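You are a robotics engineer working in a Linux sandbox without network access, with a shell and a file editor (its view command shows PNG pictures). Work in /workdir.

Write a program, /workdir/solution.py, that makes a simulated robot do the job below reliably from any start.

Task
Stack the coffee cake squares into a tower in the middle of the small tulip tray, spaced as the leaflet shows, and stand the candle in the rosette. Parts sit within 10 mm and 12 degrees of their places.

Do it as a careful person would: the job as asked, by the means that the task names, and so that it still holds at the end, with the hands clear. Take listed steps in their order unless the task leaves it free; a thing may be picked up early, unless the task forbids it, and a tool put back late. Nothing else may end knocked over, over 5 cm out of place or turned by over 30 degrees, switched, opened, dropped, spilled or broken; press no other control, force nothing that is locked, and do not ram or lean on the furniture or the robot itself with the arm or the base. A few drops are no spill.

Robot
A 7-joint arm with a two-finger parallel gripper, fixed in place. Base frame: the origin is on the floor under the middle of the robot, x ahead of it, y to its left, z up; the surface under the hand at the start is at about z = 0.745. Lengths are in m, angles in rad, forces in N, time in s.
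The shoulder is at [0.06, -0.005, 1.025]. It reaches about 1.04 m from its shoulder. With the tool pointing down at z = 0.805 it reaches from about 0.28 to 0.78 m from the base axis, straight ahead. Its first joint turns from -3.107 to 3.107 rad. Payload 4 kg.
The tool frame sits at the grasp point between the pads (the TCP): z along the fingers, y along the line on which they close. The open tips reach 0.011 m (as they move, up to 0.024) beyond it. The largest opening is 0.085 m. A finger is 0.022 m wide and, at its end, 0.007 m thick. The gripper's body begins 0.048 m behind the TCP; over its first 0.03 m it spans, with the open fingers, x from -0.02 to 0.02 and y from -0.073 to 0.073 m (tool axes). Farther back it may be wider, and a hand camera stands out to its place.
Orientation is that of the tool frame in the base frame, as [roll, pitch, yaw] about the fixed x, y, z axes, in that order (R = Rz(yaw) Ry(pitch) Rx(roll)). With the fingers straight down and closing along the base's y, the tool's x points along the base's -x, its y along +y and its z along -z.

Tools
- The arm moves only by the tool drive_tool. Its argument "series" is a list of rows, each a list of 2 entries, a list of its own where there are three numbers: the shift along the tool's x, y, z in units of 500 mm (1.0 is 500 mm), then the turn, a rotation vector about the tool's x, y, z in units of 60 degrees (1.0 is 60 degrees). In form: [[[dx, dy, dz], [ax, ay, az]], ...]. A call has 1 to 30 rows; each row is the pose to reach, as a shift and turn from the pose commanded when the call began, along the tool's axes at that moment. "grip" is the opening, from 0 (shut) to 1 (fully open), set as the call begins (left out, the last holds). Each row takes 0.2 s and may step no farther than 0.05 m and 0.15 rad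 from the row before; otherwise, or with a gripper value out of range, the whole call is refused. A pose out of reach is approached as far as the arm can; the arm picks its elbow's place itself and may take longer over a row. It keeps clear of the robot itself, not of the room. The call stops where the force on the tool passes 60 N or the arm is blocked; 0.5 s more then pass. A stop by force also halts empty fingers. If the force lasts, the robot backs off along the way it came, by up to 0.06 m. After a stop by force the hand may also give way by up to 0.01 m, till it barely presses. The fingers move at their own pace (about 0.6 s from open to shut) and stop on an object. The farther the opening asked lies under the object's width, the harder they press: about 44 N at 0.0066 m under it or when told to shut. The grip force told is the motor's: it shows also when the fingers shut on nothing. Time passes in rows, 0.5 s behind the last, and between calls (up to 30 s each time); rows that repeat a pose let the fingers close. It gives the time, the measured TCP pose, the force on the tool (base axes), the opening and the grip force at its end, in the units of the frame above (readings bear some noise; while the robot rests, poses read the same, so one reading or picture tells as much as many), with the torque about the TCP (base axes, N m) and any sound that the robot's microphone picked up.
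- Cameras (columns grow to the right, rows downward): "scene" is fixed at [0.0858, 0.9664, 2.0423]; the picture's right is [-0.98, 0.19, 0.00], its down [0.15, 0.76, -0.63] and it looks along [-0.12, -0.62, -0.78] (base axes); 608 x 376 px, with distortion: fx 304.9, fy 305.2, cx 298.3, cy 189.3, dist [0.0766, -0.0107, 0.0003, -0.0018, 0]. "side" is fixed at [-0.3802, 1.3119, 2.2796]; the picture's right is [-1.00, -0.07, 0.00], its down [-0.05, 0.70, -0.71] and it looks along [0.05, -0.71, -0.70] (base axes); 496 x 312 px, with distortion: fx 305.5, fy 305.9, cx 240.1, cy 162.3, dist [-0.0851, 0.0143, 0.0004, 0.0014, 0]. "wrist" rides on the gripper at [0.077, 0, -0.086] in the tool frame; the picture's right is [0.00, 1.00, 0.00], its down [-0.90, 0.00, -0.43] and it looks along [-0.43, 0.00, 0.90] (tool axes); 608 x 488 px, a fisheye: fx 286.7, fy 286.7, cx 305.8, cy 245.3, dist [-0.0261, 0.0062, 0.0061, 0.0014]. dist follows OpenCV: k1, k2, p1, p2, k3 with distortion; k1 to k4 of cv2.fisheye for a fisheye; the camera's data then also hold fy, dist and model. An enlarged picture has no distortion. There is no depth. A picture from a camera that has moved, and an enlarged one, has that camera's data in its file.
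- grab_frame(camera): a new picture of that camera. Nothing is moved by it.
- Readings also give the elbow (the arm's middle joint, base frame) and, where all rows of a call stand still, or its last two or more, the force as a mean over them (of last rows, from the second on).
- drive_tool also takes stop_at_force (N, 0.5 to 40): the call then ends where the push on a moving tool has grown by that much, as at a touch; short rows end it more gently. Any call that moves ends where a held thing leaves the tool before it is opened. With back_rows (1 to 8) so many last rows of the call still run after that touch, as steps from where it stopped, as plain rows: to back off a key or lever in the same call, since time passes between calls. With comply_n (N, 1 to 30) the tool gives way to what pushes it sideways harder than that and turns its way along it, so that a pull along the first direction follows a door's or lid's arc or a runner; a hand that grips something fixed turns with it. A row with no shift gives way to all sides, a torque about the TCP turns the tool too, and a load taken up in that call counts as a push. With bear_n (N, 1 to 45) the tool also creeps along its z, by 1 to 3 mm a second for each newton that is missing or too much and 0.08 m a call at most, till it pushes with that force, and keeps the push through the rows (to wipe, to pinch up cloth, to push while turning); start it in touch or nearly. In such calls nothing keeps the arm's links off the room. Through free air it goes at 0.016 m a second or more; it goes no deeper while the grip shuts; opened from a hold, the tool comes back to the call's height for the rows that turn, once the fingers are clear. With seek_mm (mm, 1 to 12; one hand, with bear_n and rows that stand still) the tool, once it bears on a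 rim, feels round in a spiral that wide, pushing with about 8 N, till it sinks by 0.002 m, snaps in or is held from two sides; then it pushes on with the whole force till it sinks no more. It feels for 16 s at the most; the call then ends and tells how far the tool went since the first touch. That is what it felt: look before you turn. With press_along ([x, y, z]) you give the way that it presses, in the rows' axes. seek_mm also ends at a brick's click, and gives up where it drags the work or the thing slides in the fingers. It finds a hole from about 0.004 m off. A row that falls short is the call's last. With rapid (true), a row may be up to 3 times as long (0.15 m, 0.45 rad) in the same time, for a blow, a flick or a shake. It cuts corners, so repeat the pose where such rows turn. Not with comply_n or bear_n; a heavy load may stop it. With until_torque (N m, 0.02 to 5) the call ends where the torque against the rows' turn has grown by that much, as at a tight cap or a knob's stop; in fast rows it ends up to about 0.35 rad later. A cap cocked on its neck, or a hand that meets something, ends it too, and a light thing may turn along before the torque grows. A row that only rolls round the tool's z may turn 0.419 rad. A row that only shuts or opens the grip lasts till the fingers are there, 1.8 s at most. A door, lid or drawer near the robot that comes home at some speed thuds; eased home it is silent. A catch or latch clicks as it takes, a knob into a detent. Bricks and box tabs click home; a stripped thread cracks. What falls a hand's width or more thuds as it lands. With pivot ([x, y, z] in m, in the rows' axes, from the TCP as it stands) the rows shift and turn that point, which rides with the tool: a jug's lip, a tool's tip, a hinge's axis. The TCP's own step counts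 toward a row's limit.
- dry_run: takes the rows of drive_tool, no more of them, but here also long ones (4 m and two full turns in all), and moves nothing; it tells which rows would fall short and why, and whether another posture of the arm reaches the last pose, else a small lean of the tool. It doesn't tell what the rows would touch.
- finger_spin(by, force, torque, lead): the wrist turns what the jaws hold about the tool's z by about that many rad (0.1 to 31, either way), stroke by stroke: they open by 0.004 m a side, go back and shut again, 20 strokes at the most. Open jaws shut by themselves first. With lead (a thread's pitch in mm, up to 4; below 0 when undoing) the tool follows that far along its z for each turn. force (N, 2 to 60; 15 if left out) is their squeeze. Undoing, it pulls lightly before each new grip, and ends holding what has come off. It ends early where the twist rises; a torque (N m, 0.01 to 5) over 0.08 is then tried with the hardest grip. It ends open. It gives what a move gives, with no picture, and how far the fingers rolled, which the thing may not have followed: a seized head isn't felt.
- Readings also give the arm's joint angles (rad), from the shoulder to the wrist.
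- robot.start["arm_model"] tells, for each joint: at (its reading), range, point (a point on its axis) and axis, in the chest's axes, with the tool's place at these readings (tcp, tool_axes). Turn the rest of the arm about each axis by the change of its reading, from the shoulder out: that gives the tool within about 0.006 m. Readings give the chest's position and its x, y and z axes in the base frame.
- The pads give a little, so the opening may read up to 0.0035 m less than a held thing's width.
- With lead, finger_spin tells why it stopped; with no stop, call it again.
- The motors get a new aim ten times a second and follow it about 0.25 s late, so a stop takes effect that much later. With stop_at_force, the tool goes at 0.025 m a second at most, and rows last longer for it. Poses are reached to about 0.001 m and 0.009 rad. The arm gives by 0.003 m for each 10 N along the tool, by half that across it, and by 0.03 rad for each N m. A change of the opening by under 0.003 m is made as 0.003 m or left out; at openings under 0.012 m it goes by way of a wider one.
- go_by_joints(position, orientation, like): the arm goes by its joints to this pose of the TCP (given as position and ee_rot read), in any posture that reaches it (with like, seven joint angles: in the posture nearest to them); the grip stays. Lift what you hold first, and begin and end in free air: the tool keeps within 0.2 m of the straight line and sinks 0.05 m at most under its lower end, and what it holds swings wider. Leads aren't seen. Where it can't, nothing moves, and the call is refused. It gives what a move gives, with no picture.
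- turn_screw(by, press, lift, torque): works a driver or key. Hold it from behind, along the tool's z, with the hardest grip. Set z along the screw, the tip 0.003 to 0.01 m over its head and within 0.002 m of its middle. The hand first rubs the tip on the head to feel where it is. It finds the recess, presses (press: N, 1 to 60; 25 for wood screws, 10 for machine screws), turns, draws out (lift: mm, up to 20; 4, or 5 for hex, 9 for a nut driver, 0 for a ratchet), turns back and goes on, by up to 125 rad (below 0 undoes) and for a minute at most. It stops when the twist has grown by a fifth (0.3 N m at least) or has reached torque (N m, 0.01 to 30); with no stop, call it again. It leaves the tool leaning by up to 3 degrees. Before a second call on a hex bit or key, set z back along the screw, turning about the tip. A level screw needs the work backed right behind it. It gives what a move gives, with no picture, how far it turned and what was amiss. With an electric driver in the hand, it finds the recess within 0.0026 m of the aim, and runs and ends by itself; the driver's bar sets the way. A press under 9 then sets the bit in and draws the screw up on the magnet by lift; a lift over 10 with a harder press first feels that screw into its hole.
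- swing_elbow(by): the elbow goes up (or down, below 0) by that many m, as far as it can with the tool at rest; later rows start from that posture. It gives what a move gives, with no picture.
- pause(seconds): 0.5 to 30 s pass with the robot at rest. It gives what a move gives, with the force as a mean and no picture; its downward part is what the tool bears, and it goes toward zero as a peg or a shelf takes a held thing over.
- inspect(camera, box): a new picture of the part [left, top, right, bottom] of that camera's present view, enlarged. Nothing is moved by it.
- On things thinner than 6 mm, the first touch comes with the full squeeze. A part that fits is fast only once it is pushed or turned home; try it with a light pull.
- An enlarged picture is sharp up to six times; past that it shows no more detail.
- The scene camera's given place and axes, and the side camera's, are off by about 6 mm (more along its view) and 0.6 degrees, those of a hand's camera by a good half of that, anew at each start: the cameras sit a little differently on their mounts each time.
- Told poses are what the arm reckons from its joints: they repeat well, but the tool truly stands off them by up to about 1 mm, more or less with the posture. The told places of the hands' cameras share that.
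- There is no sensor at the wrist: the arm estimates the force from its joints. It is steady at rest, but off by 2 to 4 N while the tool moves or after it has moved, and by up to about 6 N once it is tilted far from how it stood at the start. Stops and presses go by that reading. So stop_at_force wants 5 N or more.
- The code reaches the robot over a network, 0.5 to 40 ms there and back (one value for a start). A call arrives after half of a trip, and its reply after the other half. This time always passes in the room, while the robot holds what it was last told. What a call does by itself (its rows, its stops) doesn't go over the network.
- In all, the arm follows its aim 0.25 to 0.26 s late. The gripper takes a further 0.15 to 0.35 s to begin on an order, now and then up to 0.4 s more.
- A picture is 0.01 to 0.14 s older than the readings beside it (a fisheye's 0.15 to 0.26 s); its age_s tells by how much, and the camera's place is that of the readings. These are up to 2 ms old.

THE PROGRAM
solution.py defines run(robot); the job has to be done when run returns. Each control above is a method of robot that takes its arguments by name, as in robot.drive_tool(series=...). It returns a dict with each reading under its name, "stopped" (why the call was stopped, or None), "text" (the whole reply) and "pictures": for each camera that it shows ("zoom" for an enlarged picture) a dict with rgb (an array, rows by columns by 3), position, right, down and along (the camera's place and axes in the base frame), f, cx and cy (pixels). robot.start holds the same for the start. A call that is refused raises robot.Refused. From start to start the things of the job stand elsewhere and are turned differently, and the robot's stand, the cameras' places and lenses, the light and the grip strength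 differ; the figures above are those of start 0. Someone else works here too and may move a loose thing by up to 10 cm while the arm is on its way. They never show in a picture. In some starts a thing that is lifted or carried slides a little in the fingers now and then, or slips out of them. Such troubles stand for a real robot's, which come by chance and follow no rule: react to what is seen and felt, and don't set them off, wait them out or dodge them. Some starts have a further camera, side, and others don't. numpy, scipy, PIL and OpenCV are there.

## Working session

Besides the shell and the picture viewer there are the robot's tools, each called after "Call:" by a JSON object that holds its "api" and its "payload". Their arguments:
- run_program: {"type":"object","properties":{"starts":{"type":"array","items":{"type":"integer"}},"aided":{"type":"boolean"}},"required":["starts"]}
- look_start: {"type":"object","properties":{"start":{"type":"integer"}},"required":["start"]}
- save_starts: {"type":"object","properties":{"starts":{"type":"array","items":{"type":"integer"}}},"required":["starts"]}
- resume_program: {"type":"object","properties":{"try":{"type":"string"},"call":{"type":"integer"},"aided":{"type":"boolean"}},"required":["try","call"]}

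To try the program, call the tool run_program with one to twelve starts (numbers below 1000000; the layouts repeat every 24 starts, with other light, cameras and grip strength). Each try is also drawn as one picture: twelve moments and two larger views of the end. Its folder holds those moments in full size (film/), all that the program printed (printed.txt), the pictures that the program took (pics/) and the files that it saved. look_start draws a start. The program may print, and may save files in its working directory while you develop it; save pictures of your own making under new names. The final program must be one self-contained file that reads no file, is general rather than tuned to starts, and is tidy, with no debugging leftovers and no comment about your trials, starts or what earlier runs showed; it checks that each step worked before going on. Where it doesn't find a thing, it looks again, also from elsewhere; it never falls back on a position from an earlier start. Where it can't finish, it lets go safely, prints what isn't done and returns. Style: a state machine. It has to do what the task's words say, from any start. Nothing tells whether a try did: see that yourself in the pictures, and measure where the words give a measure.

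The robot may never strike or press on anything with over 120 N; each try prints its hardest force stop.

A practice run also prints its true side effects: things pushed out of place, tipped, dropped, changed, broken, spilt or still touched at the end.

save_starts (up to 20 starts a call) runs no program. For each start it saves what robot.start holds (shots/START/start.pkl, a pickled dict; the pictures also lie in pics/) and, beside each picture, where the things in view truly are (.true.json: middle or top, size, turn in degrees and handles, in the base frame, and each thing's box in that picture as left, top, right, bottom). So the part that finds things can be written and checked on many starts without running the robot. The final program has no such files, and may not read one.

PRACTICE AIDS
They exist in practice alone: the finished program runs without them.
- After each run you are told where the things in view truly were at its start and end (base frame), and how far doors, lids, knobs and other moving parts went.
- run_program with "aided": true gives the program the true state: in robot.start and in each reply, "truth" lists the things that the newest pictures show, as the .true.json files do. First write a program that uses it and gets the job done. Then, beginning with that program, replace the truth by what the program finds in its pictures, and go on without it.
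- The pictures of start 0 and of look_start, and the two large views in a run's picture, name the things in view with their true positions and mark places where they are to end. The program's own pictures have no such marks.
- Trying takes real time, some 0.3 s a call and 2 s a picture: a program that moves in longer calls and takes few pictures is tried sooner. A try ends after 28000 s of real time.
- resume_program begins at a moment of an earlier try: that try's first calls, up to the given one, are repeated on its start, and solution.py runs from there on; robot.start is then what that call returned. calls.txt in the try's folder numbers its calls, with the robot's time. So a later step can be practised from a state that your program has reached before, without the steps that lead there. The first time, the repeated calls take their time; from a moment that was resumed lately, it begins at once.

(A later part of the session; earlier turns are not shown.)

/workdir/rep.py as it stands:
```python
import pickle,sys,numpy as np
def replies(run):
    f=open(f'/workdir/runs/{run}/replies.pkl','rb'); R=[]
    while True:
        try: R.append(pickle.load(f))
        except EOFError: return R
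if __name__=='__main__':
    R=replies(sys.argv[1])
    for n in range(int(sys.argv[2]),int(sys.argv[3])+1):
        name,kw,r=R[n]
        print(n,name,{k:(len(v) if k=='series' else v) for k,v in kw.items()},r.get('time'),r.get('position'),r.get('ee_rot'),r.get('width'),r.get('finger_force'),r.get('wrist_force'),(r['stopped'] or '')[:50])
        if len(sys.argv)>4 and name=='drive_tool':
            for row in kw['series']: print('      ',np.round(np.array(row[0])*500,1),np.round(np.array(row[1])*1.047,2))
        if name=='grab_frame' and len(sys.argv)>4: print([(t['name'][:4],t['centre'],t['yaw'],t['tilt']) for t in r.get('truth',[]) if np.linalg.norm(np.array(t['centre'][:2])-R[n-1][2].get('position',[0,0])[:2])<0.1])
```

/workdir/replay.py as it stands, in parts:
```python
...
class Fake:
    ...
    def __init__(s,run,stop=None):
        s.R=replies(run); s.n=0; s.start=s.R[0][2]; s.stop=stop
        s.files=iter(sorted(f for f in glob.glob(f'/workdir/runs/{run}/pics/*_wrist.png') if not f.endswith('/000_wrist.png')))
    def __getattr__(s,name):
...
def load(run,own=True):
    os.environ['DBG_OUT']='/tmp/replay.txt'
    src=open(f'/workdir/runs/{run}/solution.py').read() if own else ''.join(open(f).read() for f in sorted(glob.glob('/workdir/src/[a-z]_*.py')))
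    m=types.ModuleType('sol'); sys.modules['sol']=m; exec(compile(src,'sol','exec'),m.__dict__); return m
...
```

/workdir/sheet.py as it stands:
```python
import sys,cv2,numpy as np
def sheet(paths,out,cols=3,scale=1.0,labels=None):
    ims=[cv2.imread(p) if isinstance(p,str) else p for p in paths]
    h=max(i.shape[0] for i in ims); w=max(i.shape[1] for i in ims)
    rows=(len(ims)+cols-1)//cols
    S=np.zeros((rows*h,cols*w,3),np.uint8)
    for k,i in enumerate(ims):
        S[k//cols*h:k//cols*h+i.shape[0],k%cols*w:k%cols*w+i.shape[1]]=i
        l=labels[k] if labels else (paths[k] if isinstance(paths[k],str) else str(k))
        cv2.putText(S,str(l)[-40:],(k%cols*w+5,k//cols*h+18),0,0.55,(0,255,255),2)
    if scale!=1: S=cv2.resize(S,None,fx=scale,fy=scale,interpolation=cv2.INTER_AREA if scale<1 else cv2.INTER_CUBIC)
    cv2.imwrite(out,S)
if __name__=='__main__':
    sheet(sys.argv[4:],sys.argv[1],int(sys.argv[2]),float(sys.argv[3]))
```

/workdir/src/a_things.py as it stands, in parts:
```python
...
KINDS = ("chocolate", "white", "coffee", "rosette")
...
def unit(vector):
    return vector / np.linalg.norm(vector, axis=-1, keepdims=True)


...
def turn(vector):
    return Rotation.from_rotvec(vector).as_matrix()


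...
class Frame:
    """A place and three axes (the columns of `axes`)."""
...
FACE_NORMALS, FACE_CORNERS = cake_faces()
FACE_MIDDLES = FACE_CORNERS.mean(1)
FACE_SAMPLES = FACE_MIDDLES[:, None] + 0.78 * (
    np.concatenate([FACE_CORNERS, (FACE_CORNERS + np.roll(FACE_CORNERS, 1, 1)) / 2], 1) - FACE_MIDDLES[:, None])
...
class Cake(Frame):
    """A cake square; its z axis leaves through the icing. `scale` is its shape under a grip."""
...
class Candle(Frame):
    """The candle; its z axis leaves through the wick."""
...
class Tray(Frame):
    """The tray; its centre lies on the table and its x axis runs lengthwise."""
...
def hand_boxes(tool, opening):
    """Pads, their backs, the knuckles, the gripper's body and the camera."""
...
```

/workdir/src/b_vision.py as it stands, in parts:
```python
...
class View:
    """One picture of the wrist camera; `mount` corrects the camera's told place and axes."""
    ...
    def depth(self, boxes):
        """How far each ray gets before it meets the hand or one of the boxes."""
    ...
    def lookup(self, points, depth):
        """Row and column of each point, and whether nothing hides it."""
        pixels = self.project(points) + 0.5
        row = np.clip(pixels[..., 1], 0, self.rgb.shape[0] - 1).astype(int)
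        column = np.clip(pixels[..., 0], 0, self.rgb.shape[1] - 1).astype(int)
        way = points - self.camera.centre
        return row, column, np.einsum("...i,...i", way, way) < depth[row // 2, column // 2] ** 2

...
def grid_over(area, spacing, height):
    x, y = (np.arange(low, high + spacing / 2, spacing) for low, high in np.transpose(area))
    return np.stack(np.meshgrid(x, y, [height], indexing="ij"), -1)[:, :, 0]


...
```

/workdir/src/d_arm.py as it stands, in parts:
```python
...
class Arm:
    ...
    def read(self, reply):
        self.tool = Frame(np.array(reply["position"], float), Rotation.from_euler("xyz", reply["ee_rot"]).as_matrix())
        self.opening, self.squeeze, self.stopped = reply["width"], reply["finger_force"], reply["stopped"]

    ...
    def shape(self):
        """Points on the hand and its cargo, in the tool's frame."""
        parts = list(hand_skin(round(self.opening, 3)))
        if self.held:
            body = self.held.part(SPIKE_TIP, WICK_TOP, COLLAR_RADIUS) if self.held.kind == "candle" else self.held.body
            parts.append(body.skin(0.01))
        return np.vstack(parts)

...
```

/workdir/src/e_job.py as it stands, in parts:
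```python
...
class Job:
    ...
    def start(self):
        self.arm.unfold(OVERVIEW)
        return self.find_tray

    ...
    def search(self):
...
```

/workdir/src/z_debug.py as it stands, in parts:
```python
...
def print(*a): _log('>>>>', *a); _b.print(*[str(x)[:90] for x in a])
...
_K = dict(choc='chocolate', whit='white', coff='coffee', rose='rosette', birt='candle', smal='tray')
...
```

View /workdir/v/a.png

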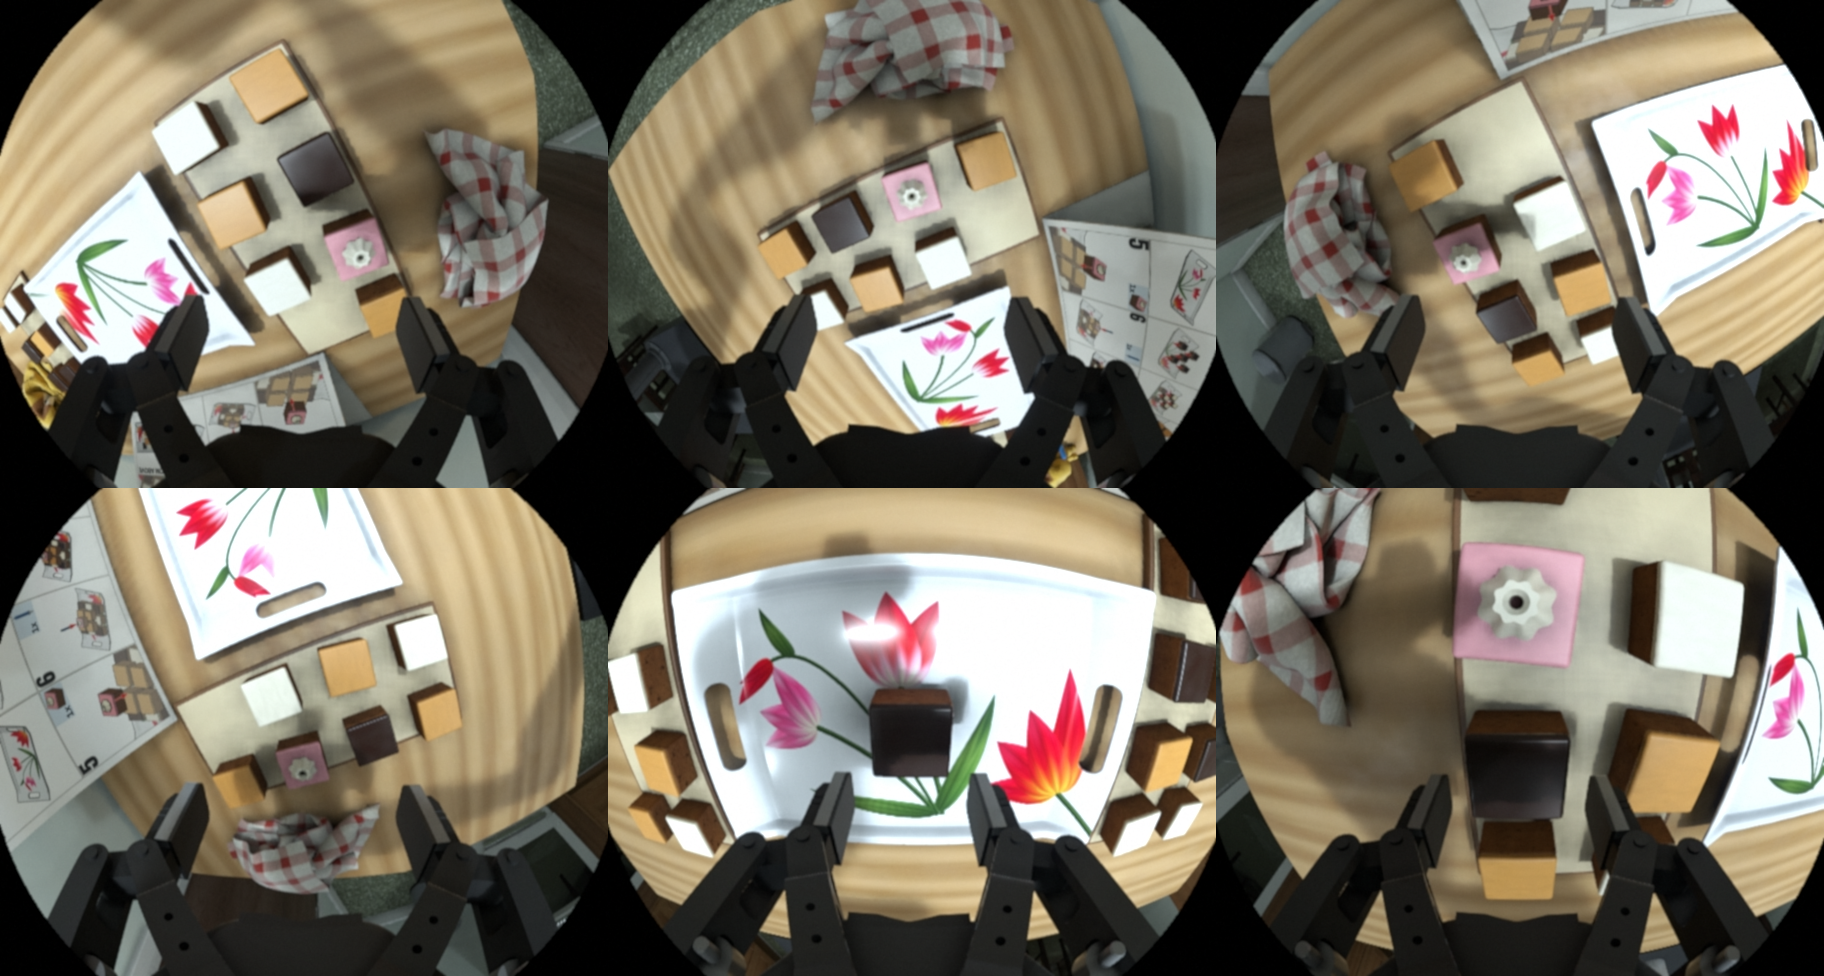

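Call:
{"api": "save_starts", "payload": {"starts": [1000,1001,1002,1003,1004,1005,1006,1007,1008,1009,1010,1011,1012,1013,1014,1015,1016,1017,1018,1019]}}

```text
shots/1000: start.pkl, pics/000_scene.true.json, pics/000_wrist.true.json, pics/000_side.true.json
shots/1001: start.pkl, pics/000_scene.true.json, pics/000_wrist.true.json, pics/000_side.true.json
shots/1002: start.pkl, pics/000_scene.true.json, pics/000_wrist.true.json, pics/000_side.true.json
shots/1003: start.pkl, pics/000_scene.true.json, pics/000_wrist.true.json, pics/000_side.true.json
shots/1004: start.pkl, pics/000_scene.true.json, pics/000_wrist.true.json, pics/000_side.true.json
shots/1005: start.pkl, pics/000_scene.true.json, pics/000_wrist.true.json, pics/000_side.true.json
shots/1006: start.pkl, pics/000_scene.true.json, pics/000_wrist.true.json, pics/000_side.true.json
shots/1007: start.pkl, pics/000_scene.true.json, pics/000_wrist.true.json, pics/000_side.true.json
shots/1008: start.pkl, pics/000_scene.true.json, pics/000_wrist.true.json, pics/000_side.true.json
shots/1009: start.pkl, pics/000_scene.true.json, pics/000_wrist.true.json, pics/000_side.true.json
shots/1010: start.pkl, pics/000_scene.true.json, pics/000_wrist.true.json, pics/000_side.true.json
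shots/1011: start.pkl, pics/000_scene.true.json, pics/000_wrist.true.json, pics/000_side.true.json
shots/1012: start.pkl, pics/000_scene.true.json, pics/000_wrist.true.json, pics/000_side.true.json
shots/1013: start.pkl, pics/000_scene.true.json, pics/000_wrist.true.json, pics/000_side.true.json
shots/1014: start.pkl, pics/000_scene.true.json, pics/000_wrist.true.json, pics/000_side.true.json
shots/1015: start.pkl, pics/000_scene.true.json, pics/000_wrist.true.json, pics/000_side.true.json
shots/1016: start.pkl, pics/000_scene.true.json, pics/000_wrist.true.json, pics/000_side.true.json
shots/1017: start.pkl, pics/000_scene.true.json, pics/000_wrist.true.json, pics/000_side.true.json
shots/1018: start.pkl, pics/000_scene.true.json, pics/000_wrist.true.json, pics/000_side.true.json
shots/1019: start.pkl, pics/000_scene.true.json, pics/000_wrist.true.json, pics/000_side.true.json
```

Call:
{"api": "save_starts", "payload": {"starts": [1020,1021,1022,1023,1024,1025,1026,1027,1028,1029,1030,1031,1032,1033,1034,1035,1036,1037,1038,1039]}}

```text
shots/1020: start.pkl, pics/000_scene.true.json, pics/000_wrist.true.json, pics/000_side.true.json
shots/1021: start.pkl, pics/000_scene.true.json, pics/000_wrist.true.json, pics/000_side.true.json
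shots/1022: start.pkl, pics/000_scene.true.json, pics/000_wrist.true.json, pics/000_side.true.json
shots/1023: start.pkl, pics/000_scene.true.json, pics/000_wrist.true.json, pics/000_side.true.json
shots/1024: start.pkl, pics/000_scene.true.json, pics/000_wrist.true.json, pics/000_side.true.json
shots/1025: start.pkl, pics/000_scene.true.json, pics/000_wrist.true.json, pics/000_side.true.json
shots/1026: start.pkl, pics/000_scene.true.json, pics/000_wrist.true.json, pics/000_side.true.json
shots/1027: start.pkl, pics/000_scene.true.json, pics/000_wrist.true.json, pics/000_side.true.json
shots/1028: start.pkl, pics/000_scene.true.json, pics/000_wrist.true.json, pics/000_side.true.json
shots/1029: start.pkl, pics/000_scene.true.json, pics/000_wrist.true.json, pics/000_side.true.json
shots/1030: start.pkl, pics/000_scene.true.json, pics/000_wrist.true.json, pics/000_side.true.json
shots/1031: start.pkl, pics/000_scene.true.json, pics/000_wrist.true.json, pics/000_side.true.json
shots/1032: start.pkl, pics/000_scene.true.json, pics/000_wrist.true.json, pics/000_side.true.json
shots/1033: start.pkl, pics/000_scene.true.json, pics/000_wrist.true.json, pics/000_side.true.json
shots/1034: start.pkl, pics/000_scene.true.json, pics/000_wrist.true.json, pics/000_side.true.json
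shots/1035: start.pkl, pics/000_scene.true.json, pics/000_wrist.true.json, pics/000_side.true.json
shots/1036: start.pkl, pics/000_scene.true.json, pics/000_wrist.true.json, pics/000_side.true.json
shots/1037: start.pkl, pics/000_scene.true.json, pics/000_wrist.true.json, pics/000_side.true.json
shots/1038: start.pkl, pics/000_scene.true.json, pics/000_wrist.true.json, pics/000_side.true.json
shots/1039: start.pkl, pics/000_scene.true.json, pics/000_wrist.true.json, pics/000_side.true.json
```

Call:
{"api": "save_starts", "payload": {"starts": [1040,1041,1042,1043,1044,1045,1046,1047,1048,1049,1050,1051,1052,1053,1054,1055,1056,1057,1058,1059]}}

```text
shots/1040: start.pkl, pics/000_scene.true.json, pics/000_wrist.true.json, pics/000_side.true.json
shots/1041: start.pkl, pics/000_scene.true.json, pics/000_wrist.true.json, pics/000_side.true.json
shots/1042: start.pkl, pics/000_scene.true.json, pics/000_wrist.true.json, pics/000_side.true.json
shots/1043: start.pkl, pics/000_scene.true.json, pics/000_wrist.true.json, pics/000_side.true.json
shots/1044: start.pkl, pics/000_scene.true.json, pics/000_wrist.true.json, pics/000_side.true.json
shots/1045: start.pkl, pics/000_scene.true.json, pics/000_wrist.true.json, pics/000_side.true.json
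shots/1046: start.pkl, pics/000_scene.true.json, pics/000_wrist.true.json, pics/000_side.true.json
shots/1047: start.pkl, pics/000_scene.true.json, pics/000_wrist.true.json, pics/000_side.true.json
shots/1048: start.pkl, pics/000_scene.true.json, pics/000_wrist.true.json, pics/000_side.true.json
shots/1049: start.pkl, pics/000_scene.true.json, pics/000_wrist.true.json, pics/000_side.true.json
shots/1050: start.pkl, pics/000_scene.true.json, pics/000_wrist.true.json, pics/000_side.true.json
shots/1051: start.pkl, pics/000_scene.true.json, pics/000_wrist.true.json, pics/000_side.true.json
shots/1052: start.pkl, pics/000_scene.true.json, pics/000_wrist.true.json, pics/000_side.true.json
shots/1053: start.pkl, pics/000_scene.true.json, pics/000_wrist.true.json, pics/000_side.true.json
shots/1054: start.pkl, pics/000_scene.true.json, pics/000_wrist.true.json, pics/000_side.true.json
shots/1055: start.pkl, pics/000_scene.true.json, pics/000_wrist.true.json, pics/000_side.true.json
shots/1056: start.pkl, pics/000_scene.true.json, pics/000_wrist.true.json, pics/000_side.true.json
shots/1057: start.pkl, pics/000_scene.true.json, pics/000_wrist.true.json, pics/000_side.true.json
shots/1058: start.pkl, pics/000_scene.true.json, pics/000_wrist.true.json, pics/000_side.true.json
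shots/1059: start.pkl, pics/000_scene.true.json, pics/000_wrist.true.json, pics/000_side.true.json
```

Call:
{"api": "save_starts", "payload": {"starts": [1060,1061,1062,1063,1064,1065,1066,1067,1068,1069,1070,1071,1072,1073,1074,1075,1076,1077,1078,1079]}}

```text
shots/1060: start.pkl, pics/000_scene.true.json, pics/000_wrist.true.json, pics/000_side.true.json
shots/1061: start.pkl, pics/000_scene.true.json, pics/000_wrist.true.json, pics/000_side.true.json
shots/1062: start.pkl, pics/000_scene.true.json, pics/000_wrist.true.json, pics/000_side.true.json
shots/1063: start.pkl, pics/000_scene.true.json, pics/000_wrist.true.json, pics/000_side.true.json
shots/1064: start.pkl, pics/000_scene.true.json, pics/000_wrist.true.json, pics/000_side.true.json
shots/1065: start.pkl, pics/000_scene.true.json, pics/000_wrist.true.json, pics/000_side.true.json
shots/1066: start.pkl, pics/000_scene.true.json, pics/000_wrist.true.json, pics/000_side.true.json
shots/1067: start.pkl, pics/000_scene.true.json, pics/000_wrist.true.json, pics/000_side.true.json
shots/1068: start.pkl, pics/000_scene.true.json, pics/000_wrist.true.json, pics/000_side.true.json
shots/1069: start.pkl, pics/000_scene.true.json, pics/000_wrist.true.json, pics/000_side.true.json
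shots/1070: start.pkl, pics/000_scene.true.json, pics/000_wrist.true.json, pics/000_side.true.json
shots/1071: start.pkl, pics/000_scene.true.json, pics/000_wrist.true.json, pics/000_side.true.json
shots/1072: start.pkl, pics/000_scene.true.json, pics/000_wrist.true.json, pics/000_side.true.json
shots/1073: start.pkl, pics/000_scene.true.json, pics/000_wrist.true.json, pics/000_side.true.json
shots/1074: start.pkl, pics/000_scene.true.json, pics/000_wrist.true.json, pics/000_side.true.json
shots/1075: start.pkl, pics/000_scene.true.json, pics/000_wrist.true.json, pics/000_side.true.json
shots/1076: start.pkl, pics/000_scene.true.json, pics/000_wrist.true.json, pics/000_side.true.json
shots/1077: start.pkl, pics/000_scene.true.json, pics/000_wrist.true.json, pics/000_side.true.json
shots/1078: start.pkl, pics/000_scene.true.json, pics/000_wrist.true.json, pics/000_side.true.json
shots/1079: start.pkl, pics/000_scene.true.json, pics/000_wrist.true.json, pics/000_side.true.json
```

```bash
cd /workdir && python - <<'E'
from sheet import sheet
import glob
ds=sorted(glob.glob('shots/*'),key=lambda d:int(d.split('/')[1]))
ds=[d for d in ds if int(d.split('/')[1])>=1000][:48]
sheet([d+'/pics/000_wrist.png' for d in ds],'v/a.png',8,0.4,[d[6:] for d in ds])
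E
cat shots/1000/pics/000_wrist.true.json | head -c 900; cat shots/1000/pics/000_wrist.json
```

```text
{"time_s": 0.0, "things": [{"name": "small tulip tray", "centre": [0.58, -0.06, 0.761], "size": [0.333, 0.224, 0.033], "yaw": -90.0, "tilt": 0, "foot_top_z": [0.745, 0.778], "handles": [[0.58, 0.101, 0.771], [0.58, -0.22, 0.771]], "box": [93, 192, 278, 318]}, {"name": "chocolate-topped cake square", "centre": [0.655, -0.284, 0.773], "size": [0.048, 0.048, 0.036], "yaw": -88.0, "tilt": 0, "foot_top_z": [0.755, 0.791], "box": [84, 276, 115, 307]}, {"name": "white-iced cake square", "centre": [0.513, -0.444, 0.763], "size": [0.048, 0.048, 0.036], "yaw": -21.0, "tilt": 0, "foot_top_z": [0.745, 0.781], "box": [27, 213, 52, 245]}, {"name": "white-iced cake square", "centre": [0.655, 0.164, 0.773], "size": [0.048, 0.048, 0.036], "yaw": -91.0, "tilt": 0, "foot_top_z": [0.755, 0.791], "box": [295, 283, 325, 317]}, {"name": "white-iced cake square", "centre": [0.495, -0.284, 0.773], "size": [0.048{"position": [0.3547, 0.1565, 1.1771], "right": [-0.0081, 0.9999, -0.0068], "down": [0.9021, 0.0102, 0.4313], "along": [0.4313, -0.0026, -0.9022], "f": 286.7, "cx": 305.8, "cy": 245.3, "fy": 286.7, "dist": [-0.0261, 0.0062, 0.0061, 0.0014], "model": "fisheye", "age_s": 0.182}
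```

View /workdir/v/a.png

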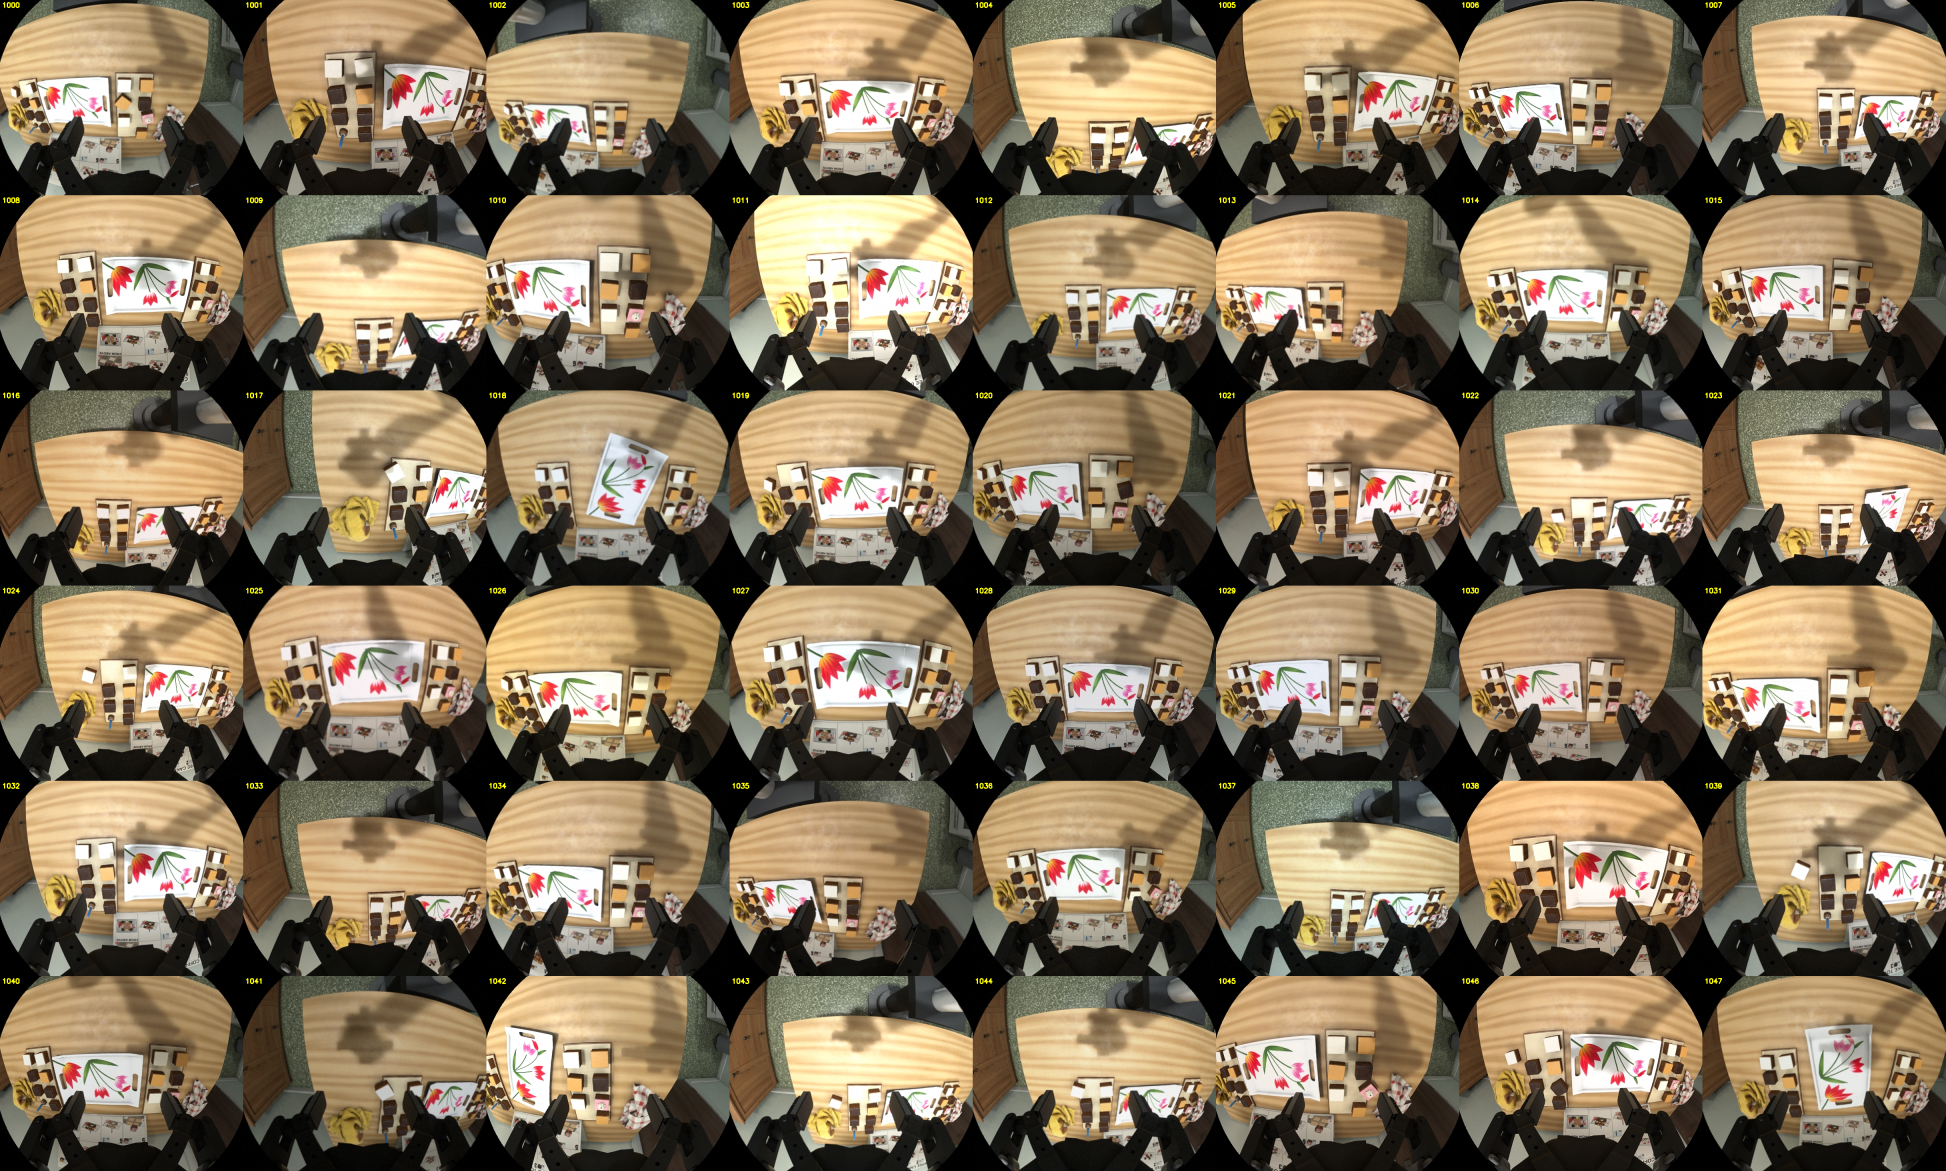

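```bash
cd /workdir && cat mod.py; cat > col.py <<'E'
import glob,json,pickle,cv2,numpy as np,sys
from replay import load
m=load(None,own=False)
from scipy.spatial.transform import Rotation
def shot(d):
    s=pickle.load(open(d+'/start.pkl','rb')); T=json.load(open(d+'/pics/000_wrist.true.json'))['things']
    tool=m.Frame(np.array(s['position']),Rotation.from_euler('xyz',s['ee_rot']).as_matrix())
    v=m.View(s['pictures']['wrist'],m.hand_boxes(tool,s['width'])[:-2],np.zeros(6))
    return v,T,tool
def things(T):
    out=[];tray=None
    for t in T:
        k=m._K.get(t['name'][:4]); A=m.turn(m.UP*np.radians(t['yaw'])); c=np.array(t['centre'],float)
        if k=='tray': tray=m.Tray(c-m.UP*.0165,A)
        elif k=='candle' and t['tilt']<10: out.append(m.Candle(c+m.UP*.012,np.eye(3)))
        elif k and t['tilt']<3: out.append(m.Cake(c-m.UP*.007*(k=='rosette'),A,k))
    return out,tray
DS=sorted(glob.glob('shots/*'),key=lambda d:int(d.split('/')[1]))
if __name__=='__main__':
    rows=[]
    for d in DS:
        v,T,tool=shot(d); th,tray=things(T)
        dep=v.depth([b for t in th for b in t.boxes])
        sm=cv2.GaussianBlur(v.rgb,(0,0),1.2)
        def samp(P,dep=dep):
            r,c,s=v.lookup(P,dep); return sm[r[s],c[s]]
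        tab=samp(m.grid_over([[.3,-.3],[.38,.3]],.005,.745).reshape(-1,3))
        tr=samp(tray.out(m.grid_over([[-.14,-.1],[.14,.1]],.004,.006).reshape(-1,3))) if tray else np.zeros((0,3))
        l=np.log(tr+4); ok=(np.ptp(l,axis=1)<.25)&(tr.max(1)<245)&(tr.min(1)>70)
        g=sm[440:480,270:340].reshape(-1,3); g2=sm[v.free.repeat(2,0).repeat(2,1)[:488,:608]<.2]; g2=g2[(g2.min(1)>12)&(g2.max(1)<90)]
        def ch(x):
            if len(x)==0: return [np.nan]*3
            l=np.log(x+4); return [np.median(l[:,0]-l[:,2]),np.median(l[:,1]-(l[:,0]+l[:,2])/2),np.median(x[:,1])]
        rows.append([int(d[6:])]+ch(tab[tab.max(1)<245])+[np.median(tab[:,0]) if len(tab) else np.nan]+ch(tr[ok])+[ok.sum()]+ch(g)+ch(g2))
    rows=np.array(rows); np.save('cast.npy',rows)
    np.set_printoptions(precision=3,suppress=True,linewidth=200)
    print(np.nanpercentile(rows,[0,5,25,50,75,95,100],axis=0)[:,1:])
    ok=~np.isnan(rows).any(1); r=rows[ok]
    for a,cols in (('warm',(1,5,9,12)),('green',(2,6,10,13))):
        print(a,np.corrcoef(r[:,cols].T), r[:,cols].std(0), [(r[:,c]-r[:,cols[0]]).std() for c in cols])
    print(rows[rows[:,0]==20])
E
python col.py; python sheet.py v/a.png 3 1 shots/{1011,1041,1026,1025,1037,20}/pics/000_wrist.png
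```

```text
import glob,types,sys
def build():
    return ''.join(open(f).read() for f in sorted(glob.glob('/workdir/src/[a-y]_*.py')))
open('/workdir/built.py','w').write(build())
from built import *
import built
from ds import *
from sheet import sheet
np.set_printoptions(precision=2,suppress=True,linewidth=200)
def tool_of(r): return Frame(np.array(r['position'],float),Rotation.from_euler('xyz',r['ee_rot']).as_matrix())
def mkview(l,mount=np.zeros(6)): return View(pic(l),hand_boxes(tool_of(l['last']),l['last']['width'])[:-2],mount)
def true_cakes(T):
    K=dict(choc='chocolate',whit='white',coff='coffee',rose='rosette')
    return [Cake(np.r_[t['centre'][:2],t['centre'][2]-0.007*(t['name'][:4]=='rose')],turn(UP*np.radians(t['yaw'])),K[t['name'][:4]]) for t in T if 'square' in t['name']]
def draw(view,things,scale=1,crop=None,gamma=1):
    im=cv2.resize((255*(view.rgb[...,::-1]/255)**gamma).astype(np.uint8),None,fx=scale,fy=scale,interpolation=cv2.INTER_CUBIC)
    for t in things:
        P,W,S,_=t.outline(view.camera.centre); d=view.depth([b for o in things if o is not t and not isinstance(o,Tray) for b in o.boxes]); S=S&view.lookup(P,d)[2]
        for u in view.project(P[S]): cv2.circle(im,tuple(np.round((u+.5)*scale-.5).astype(int)),1,(0,255,0),-1)
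    return im
[[   0.373    0.042  138.243  167.253   -0.074   -0.01   183.433   97.      -0.008    0.028    7.245    0.005    0.014   20.044]
 [   0.415    0.05   148.732  180.836   -0.042   -0.006  202.825  210.05     0.116    0.045   12.036    0.118    0.03    20.926]
 [   0.463    0.06   164.46   200.106   -0.005    0.004  216.912  479.25     0.205    0.06    14.405    0.184    0.041   22.314]
 [   0.506    0.068  171.923  210.306    0.014    0.017  223.238  849.       0.29     0.068   16.29     0.238    0.05    24.582]
 [   0.541    0.074  181.793  225.691    0.04     0.037  229.282 1940.5      0.35     0.079   18.539    0.292    0.057   27.38 ]
 [   0.599    0.09   194.719  253.259    0.078    0.052  236.68  2732.95     0.449    0.096   23.293    0.359    0.068   31.584]
 [   0.677    0.104  200.497  254.575    0.144    0.076  240.308 2813.       0.622    0.121   29.521    0.49     0.1     45.784]]
warm [[1.    0.827 0.528 0.629]
 [0.827 1.    0.566 0.636]
 [0.528 0.566 1.    0.932]
 [0.629 0.636 0.932 1.   ]] [0.058 0.037 0.108 0.081] [np.float64(0.0), np.float64(0.03406577179136866), np.float64(0.09136624671631827), np.float64(0.06325780068817509)]
green [[1.    0.352 0.784 0.858]
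 [0.352 1.    0.248 0.346]
 [0.784 0.248 1.    0.865]
 [0.858 0.346 0.865 1.   ]] [0.012 0.019 0.017 0.013] [np.float64(0.0), np.float64(0.018817071902844137), np.float64(0.010724408602659219), np.float64(0.006765680621311687)]
[[ 20.      0.373   0.075 198.289 225.371  -0.074   0.034 217.152 521.      0.149   0.059  24.741   0.116   0.054  27.345]]
```

View /workdir/v/a.png

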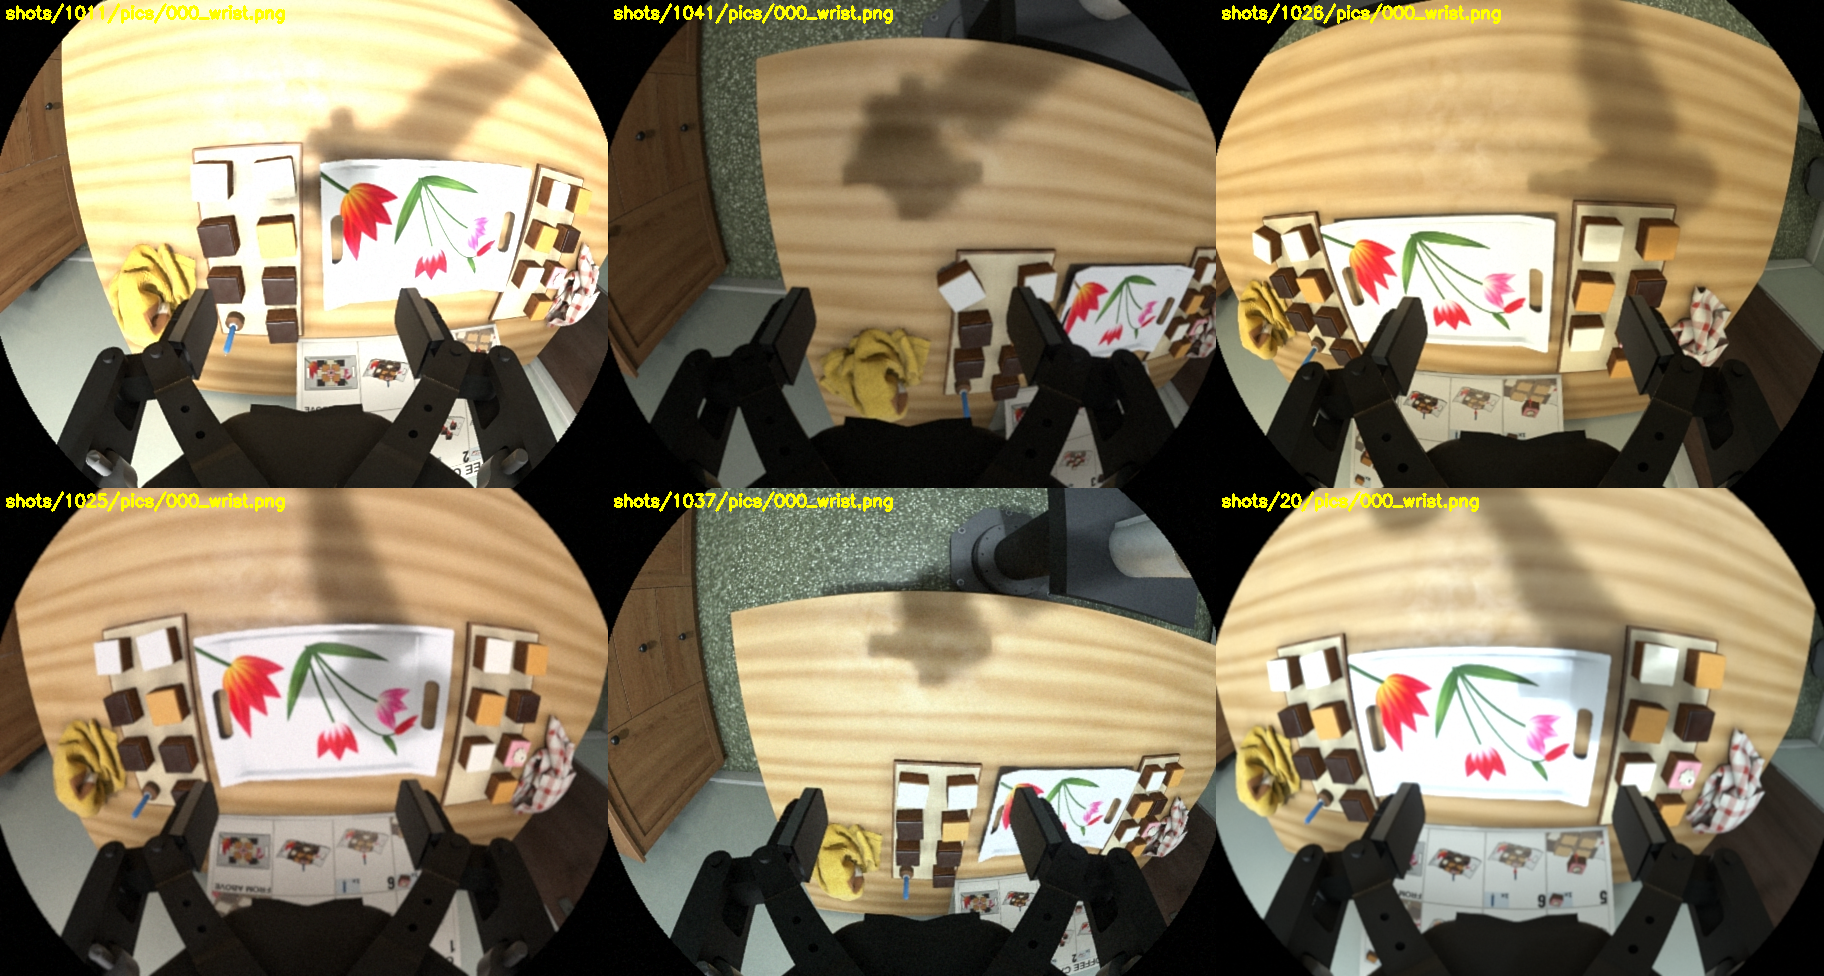

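```bash
cd /workdir && cat > col2.py <<'E'
from col import *
from rep import replies
import re
RUNS='020_start4 023_start1 023_start2 023_start3 023_start5 023_start6 026_start11 026_start14 026_start7 026_start8 026_start9 027_start13 027_start16 027_start17 027_start18 027_start19 027_start20 019_start10 019_start15 023_start12 018_start0'.split()
def frames(run,limit=520):
    R=replies(run)
    fs=sorted((f for f in glob.glob(f'runs/{run}/pics/*_wrist.png') if not f.endswith('/000_wrist.png')),key=lambda f:int(f.split('/')[-1].split('_')[0]))
    mt=re.search(r'mount \[(.*?)\]',open(f'runs/{run}/out.txt').read()); mount=np.array(mt.group(1).split(),float)/1e3
    k=0
    for n,(name,kw,r) in enumerate(R[:limit]):
        if name=='grab_frame':
            yield n,fs[k],r,last,mount; k+=1
        elif 'position' in r: last=r
def mk(f,r,last,mount,fn=None):
    tool=m.Frame(np.array(last['position']),Rotation.from_euler('xyz',last['ee_rot']).as_matrix())
    rgb=cv2.imread(f)[:,:,::-1].copy()
    return m.View(dict(r['pictures']['wrist'],rgb=fn(rgb) if fn else rgb),m.hand_boxes(tool,last['width'])[:-2],mount)
FS=m.FACE_MIDDLES[:,None]+0.8*(m.FACE_SAMPLES-m.FACE_MIDDLES[:,None])
def samples(v,T,rid,n):
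    th,tray=things(T); out=[]
    sm=cv2.GaussianBlur(v.rgb,(0,0),1.2); H,W=sm.shape[:2]
    ref=np.percentile(v.rgb[H//12:3*H//5,W//6:-W//6],75)
    def add(cls,P,dep,k=99):
        r,c,s=v.lookup(P,dep); x=sm[r[s],c[s]]; d=np.linalg.norm(P[s]-v.camera.centre,axis=1)
        x=np.c_[x,d][d<.45]
        x=x[np.random.permutation(len(x))[:k]]
        out.extend([rid,n,cls,ref,*p] for p in x)
    for t in th:
        dep=v.depth([b for o in th if o is not t for b in o.boxes])
        if t.kind=='candle': add(6,t.out(np.outer(np.linspace(-.025,.02,8),m.UP)),dep); continue
        for f in (0,2,3,4,5):
            w=m.unit(v.camera.centre-t.out(m.FACE_MIDDLES[f]))@(t.axes@m.FACE_NORMALS[f])
            P=m.FACE_SAMPLES[0] if (f==0 and t.kind=='rosette') else FS[f]
            if w>.35: add(m.KINDS.index(t.kind) if f==0 else 4,t.out(P),dep,8 if t.kind=='rosette' and f==0 else 3)
    dep=v.depth([b for t in th for b in t.boxes])
    if tray:
        add(5,tray.out(m.grid_over([[-.14,-.1],[.14,.1]],.004,.006).reshape(-1,3)),dep,60)
        add(7,m.grid_over([[.28,-.3],[.36,.3]],.005,.745).reshape(-1,3),dep,20)
    return out
if __name__=='__main__':
    S=[]
    for d in DS:
        v,T,_=shot(d); S+=samples(v,T,int(d[6:])+10000,0)
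    for run in RUNS:
        try:
            for k,(n,f,r,last,mount) in enumerate(frames(run)):
                if k<5 or k%2: S+=samples(mk(f,r,last,mount),r['truth'],int(run.split('start')[1]),n)
        except Exception as e: print(run,repr(e))
    np.save('samples.npy',np.array(S,np.float32)); print(len(S))
E
time python col2.py; python -c "import matplotlib" ; cat plot.py | head -30
```

```text
020_start4 FileNotFoundError(2, 'No such file or directory')
027_start17 KeyError('yaw')
142186
import numpy as np,cv2
from sheet import sheet
D=np.load('stats.npy'); cls=D[:,0]; c=np.log(D[:,2:5]+4); u=c[:,1]-c[:,0]; v=c[:,2]-c[:,0]; l=np.log(D[:,2]+4)-np.log(D[:,6]+4)
ims=[];lab=[]
for (a,b,ra,rb,n) in((u,v,(-1,.3),(-1.8,.4),'u v'),(l,v,(-3,.7),(-1.8,.4),'l v')):
  for k,name in enumerate(['choc','white','coffee','pink','sponge','bg']):
    H=np.histogram2d(b[cls==k],a[cls==k],bins=100,range=[rb,ra])[0]; im=cv2.applyColorMap((255*(H/H.max())**.3).astype(np.uint8),cv2.COLORMAP_INFERNO)
    im=cv2.resize(im,None,fx=3.2,fy=4,interpolation=0)
    for t in np.arange(-3,1,.5):
        x=int((t-ra[0])/(ra[1]-ra[0])*320); cv2.line(im,(x,0),(x,400),(90,90,90)); cv2.putText(im,f'{t}',(x,395),0,.35,(255,255,255))
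        y=int((t-rb[0])/(rb[1]-rb[0])*400); cv2.line(im,(0,y),(320,y),(90,90,90)); cv2.putText(im,f'{t}',(0,y),0,.35,(255,255,255))
    ims.append(im); lab.append(name+' '+n)
sheet(ims,'v/a.png',6,1,lab)
for s in np.unique(D[:,1]):
    print(int(s),[np.round([np.median(u[m]),np.median(v[m]),np.median(l[m])],2).tolist() for m in[(cls==k)&(D[:,1]==s) for k in range(5)]],np.round(np.percentile(D[D[:,1]==s,6],[5,50,95])))
real	3m14.904s
user	3m9.937s
sys	0m0.793s
Traceback (most recent call last):
  File "<string>", line 1, in <module>
    import matplotlib
ModuleNotFoundError: No module named 'matplotlib'
```

```bash
cd /workdir && cat > plot2.py <<'E'
import numpy as np,cv2,sys
from sheet import sheet
S=np.load('samples.npy'); np.set_printoptions(precision=2,suppress=True,linewidth=200)
rid,n,cls,ref=S[:,:4].T; rgb=S[:,4:7].copy(); L=np.log(rgb+4)
# per-start cast by tray
for r in np.unique(rid[rid<10000]):
    t=(rid==r)&(cls==5)&(np.ptp(L,axis=1)<.25)&(rgb.min(1)>60); tb=(rid==r)&(cls==7)&(rgb.max(1)<245)
    f=lambda m: np.median(np.c_[L[m,0]-L[m,1],L[m,1]-L[m,2]],axis=0) if m.sum()>3 else np.full(2,np.nan)
    e=t&(n<14)
    print(int(r),'tray lit',f(t&(rgb.max(1)<245)&(rgb.max(1)>200)),'shade',f(t&(rgb.max(1)<180)),'early',f(e&(rgb.max(1)<240)),(e&(rgb.max(1)<240)).sum(),'table',f(tb),'white',f((rid==r)&(cls==1)&(rgb.max(1)<245)),'pink',f((rid==r)&(cls==3)&(rgb.max(1)<245)),'choc',f((rid==r)&(cls==0)),'sponge',f((rid==r)&(cls==4)),'ref',np.percentile(ref[rid==r],[2,50,98]).round())
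u=L[:,0]-L[:,1]; v=L[:,1]-L[:,2]; l=L[:,0]-np.log(ref+4)
ims=[];lab=[]
for (a,b,ra,rb,nm) in((u,v,(-1,1),(-.6,1.2),'RG GB'),(l,v,(-3,.7),(-.6,1.2),'l GB')):
  for k,name in enumerate(['choc','white','coffee','pink','sponge','tray','candle']):
    H=np.histogram2d(b[cls==k],a[cls==k],bins=90,range=[rb,ra])[0]; im=cv2.applyColorMap((255*(H/H.max())**.3).astype(np.uint8),cv2.COLORMAP_INFERNO)
    im=cv2.resize(im,(270,450),interpolation=0)
    for t in np.arange(-3,1.3,.2 if nm[0]=='R' else .5):
        x=int((t-ra[0])/(ra[1]-ra[0])*270); cv2.line(im,(x,0),(x,450),(70,70,70)); cv2.putText(im,f'{t:.1f}',(x,445),0,.3,(255,255,255))
    for t in np.arange(-1,1.3,.2):
        y=int((t-rb[0])/(rb[1]-rb[0])*450); cv2.line(im,(0,y),(270,y),(70,70,70)); cv2.putText(im,f'{t:.1f}',(0,y),0,.35,(255,255,255))
    ims.append(im); lab.append(name+' '+nm)
sheet(ims,'v/a.png',7,1,lab)
E
python plot2.py
```

```text
0 tray lit [-0.01  0.01] shade [0.   0.03] early [-0.01  0.03] 78 table [0.19 0.35] white [0.03 0.13] pink [ 0.33 -0.01] choc [0.2  0.12] sponge [0.48 0.6 ] ref [144. 201. 245.]
1 tray lit [-0.02 -0.01] shade [-0.    0.02] early [-0.01  0.02] 62 table [0.19 0.34] white [0.03 0.12] pink [ 0.31 -0.02] choc [0.21 0.09] sponge [0.48 0.51] ref [139. 205. 251.]
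2 tray lit [-0.03  0.01] shade [-0.03  0.03] early [-0.03  0.03] 77 table [0.17 0.35] white [0.   0.13] pink [ 0.3  -0.01] choc [0.18 0.11] sponge [0.46 0.57] ref [135. 201. 245.]
3 tray lit [0.01 0.03] shade [0.01 0.04] early [0.   0.04] 67 table [0.23 0.39] white [0.05 0.15] pink [0.36 0.01] choc [0.22 0.12] sponge [0.48 0.54] ref [159. 238. 255.]
5 tray lit [0.03 0.01] shade [0.04 0.03] early [0.03 0.03] 76 table [0.23 0.35] white [0.07 0.12] pink [ 0.38 -0.  ] choc [0.26 0.11] sponge [0.55 0.55] ref [122. 185. 241.]
6 tray lit [ 0. -0.] shade [0.01 0.02] early [0.01 0.02] 76 table [0.21 0.34] white [0.05 0.12] pink [ 0.35 -0.02] choc [0.21 0.09] sponge [0.5 0.5] ref [159. 208. 254.]
7 tray lit [-0.    0.03] shade [0.   0.06] early [-0.    0.05] 86 table [0.2  0.38] white [0.03 0.15] pink [0.33 0.02] choc [0.21 0.14] sponge [0.48 0.56] ref [138. 193. 254.]
8 tray lit [0.02 0.02] shade [0.03 0.05] early [0.02 0.03] 142 table [0.22 0.38] white [0.06 0.13] pink [0.36 0.02] choc [0.26 0.15] sponge [0.54 0.6 ] ref [121. 179. 224.]
9 tray lit [-0.    0.01] shade [0.01 0.04] early [-0.    0.04] 77 table [0.2  0.37] white [0.03 0.13] pink [0.31 0.  ] choc [0.22 0.13] sponge [0.48 0.56] ref [132. 195. 251.]
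10 tray lit [-0.02 -0.  ] shade [-0.02  0.03] early [-0.02  0.02] 67 table [0.17 0.34] white [0.01 0.11] pink [ 0.31 -0.01] choc [0.21 0.11] sponge [0.47 0.57] ref [129. 192. 250.]
11 tray lit [0.05 0.04] shade [0.06 0.06] early [0.05 0.06] 107 table [0.26 0.4 ] white [0.1  0.16] pink [0.4  0.03] choc [0.28 0.16] sponge [0.56 0.61] ref [146. 192. 245.]
12 tray lit [0.01 0.01] shade [0.   0.03] early [0.01 0.01] 130 table [0.19 0.34] white [0.03 0.09] pink [ 0.33 -0.01] choc [0.2 0.1] sponge [0.49 0.51] ref [134. 194. 241.]
13 tray lit [-0.01 -0.02] shade [-0.01  0.  ] early [-0.01 -0.02] 239 table [0.19 0.33] white [0.02 0.06] pink [ 0.33 -0.04] choc [0.19 0.07] sponge [0.5  0.57] ref [127. 167. 194.]
14 tray lit [-0.03  0.  ] shade [-0.02  0.03] early [-0.02  0.03] 89 table [0.17 0.35] white [0.01 0.12] pink [ 0.31 -0.01] choc [0.18 0.1 ] sponge [0.46 0.51] ref [157. 204. 254.]
15 tray lit [0.   0.03] shade [0.01 0.06] early [0.   0.06] 48 table [0.2  0.37] white [0.05 0.16] pink [0.35 0.02] choc [0.21 0.14] sponge [0.48 0.58] ref [147. 218. 253.]
16 tray lit [-0.01  0.  ] shade [-0.01  0.03] early [-0.01  0.02] 101 table [0.19 0.36] white [0.02 0.11] pink [ 0.33 -0.01] choc [0.2  0.11] sponge [0.49 0.56] ref [132. 187. 242.]
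17 tray lit [-0. -0.] shade [0.01 0.02] early [-0.    0.01] 145 table [0.2  0.35] white [0.03 0.09] pink [ 0.34 -0.02] choc [0.23 0.11] sponge [0.5  0.56] ref [115. 171. 227.]
18 tray lit [-0. -0.] shade [0.01 0.02] early [-0.    0.02] 86 table [0.2  0.36] white [0.04 0.12] pink [ 0.33 -0.01] choc [0.22 0.11] sponge [0.49 0.55] ref [129. 187. 250.]
19 tray lit [0.03 0.03] shade [0.04 0.06] early [0.03 0.05] 117 table [0.23 0.38] white [0.08 0.15] pink [0.37 0.01] choc [0.24 0.12] sponge [0.54 0.61] ref [135. 188. 238.]
20 tray lit [-0.08 -0.02] shade [-0.05 -0.02] early [-0.08 -0.03] 40 table [0.12 0.29] white [-0.04  0.06] pink [ 0.24 -0.08] choc [0.14 0.06] sponge [0.35 0.41] ref [168. 213. 254.]
```

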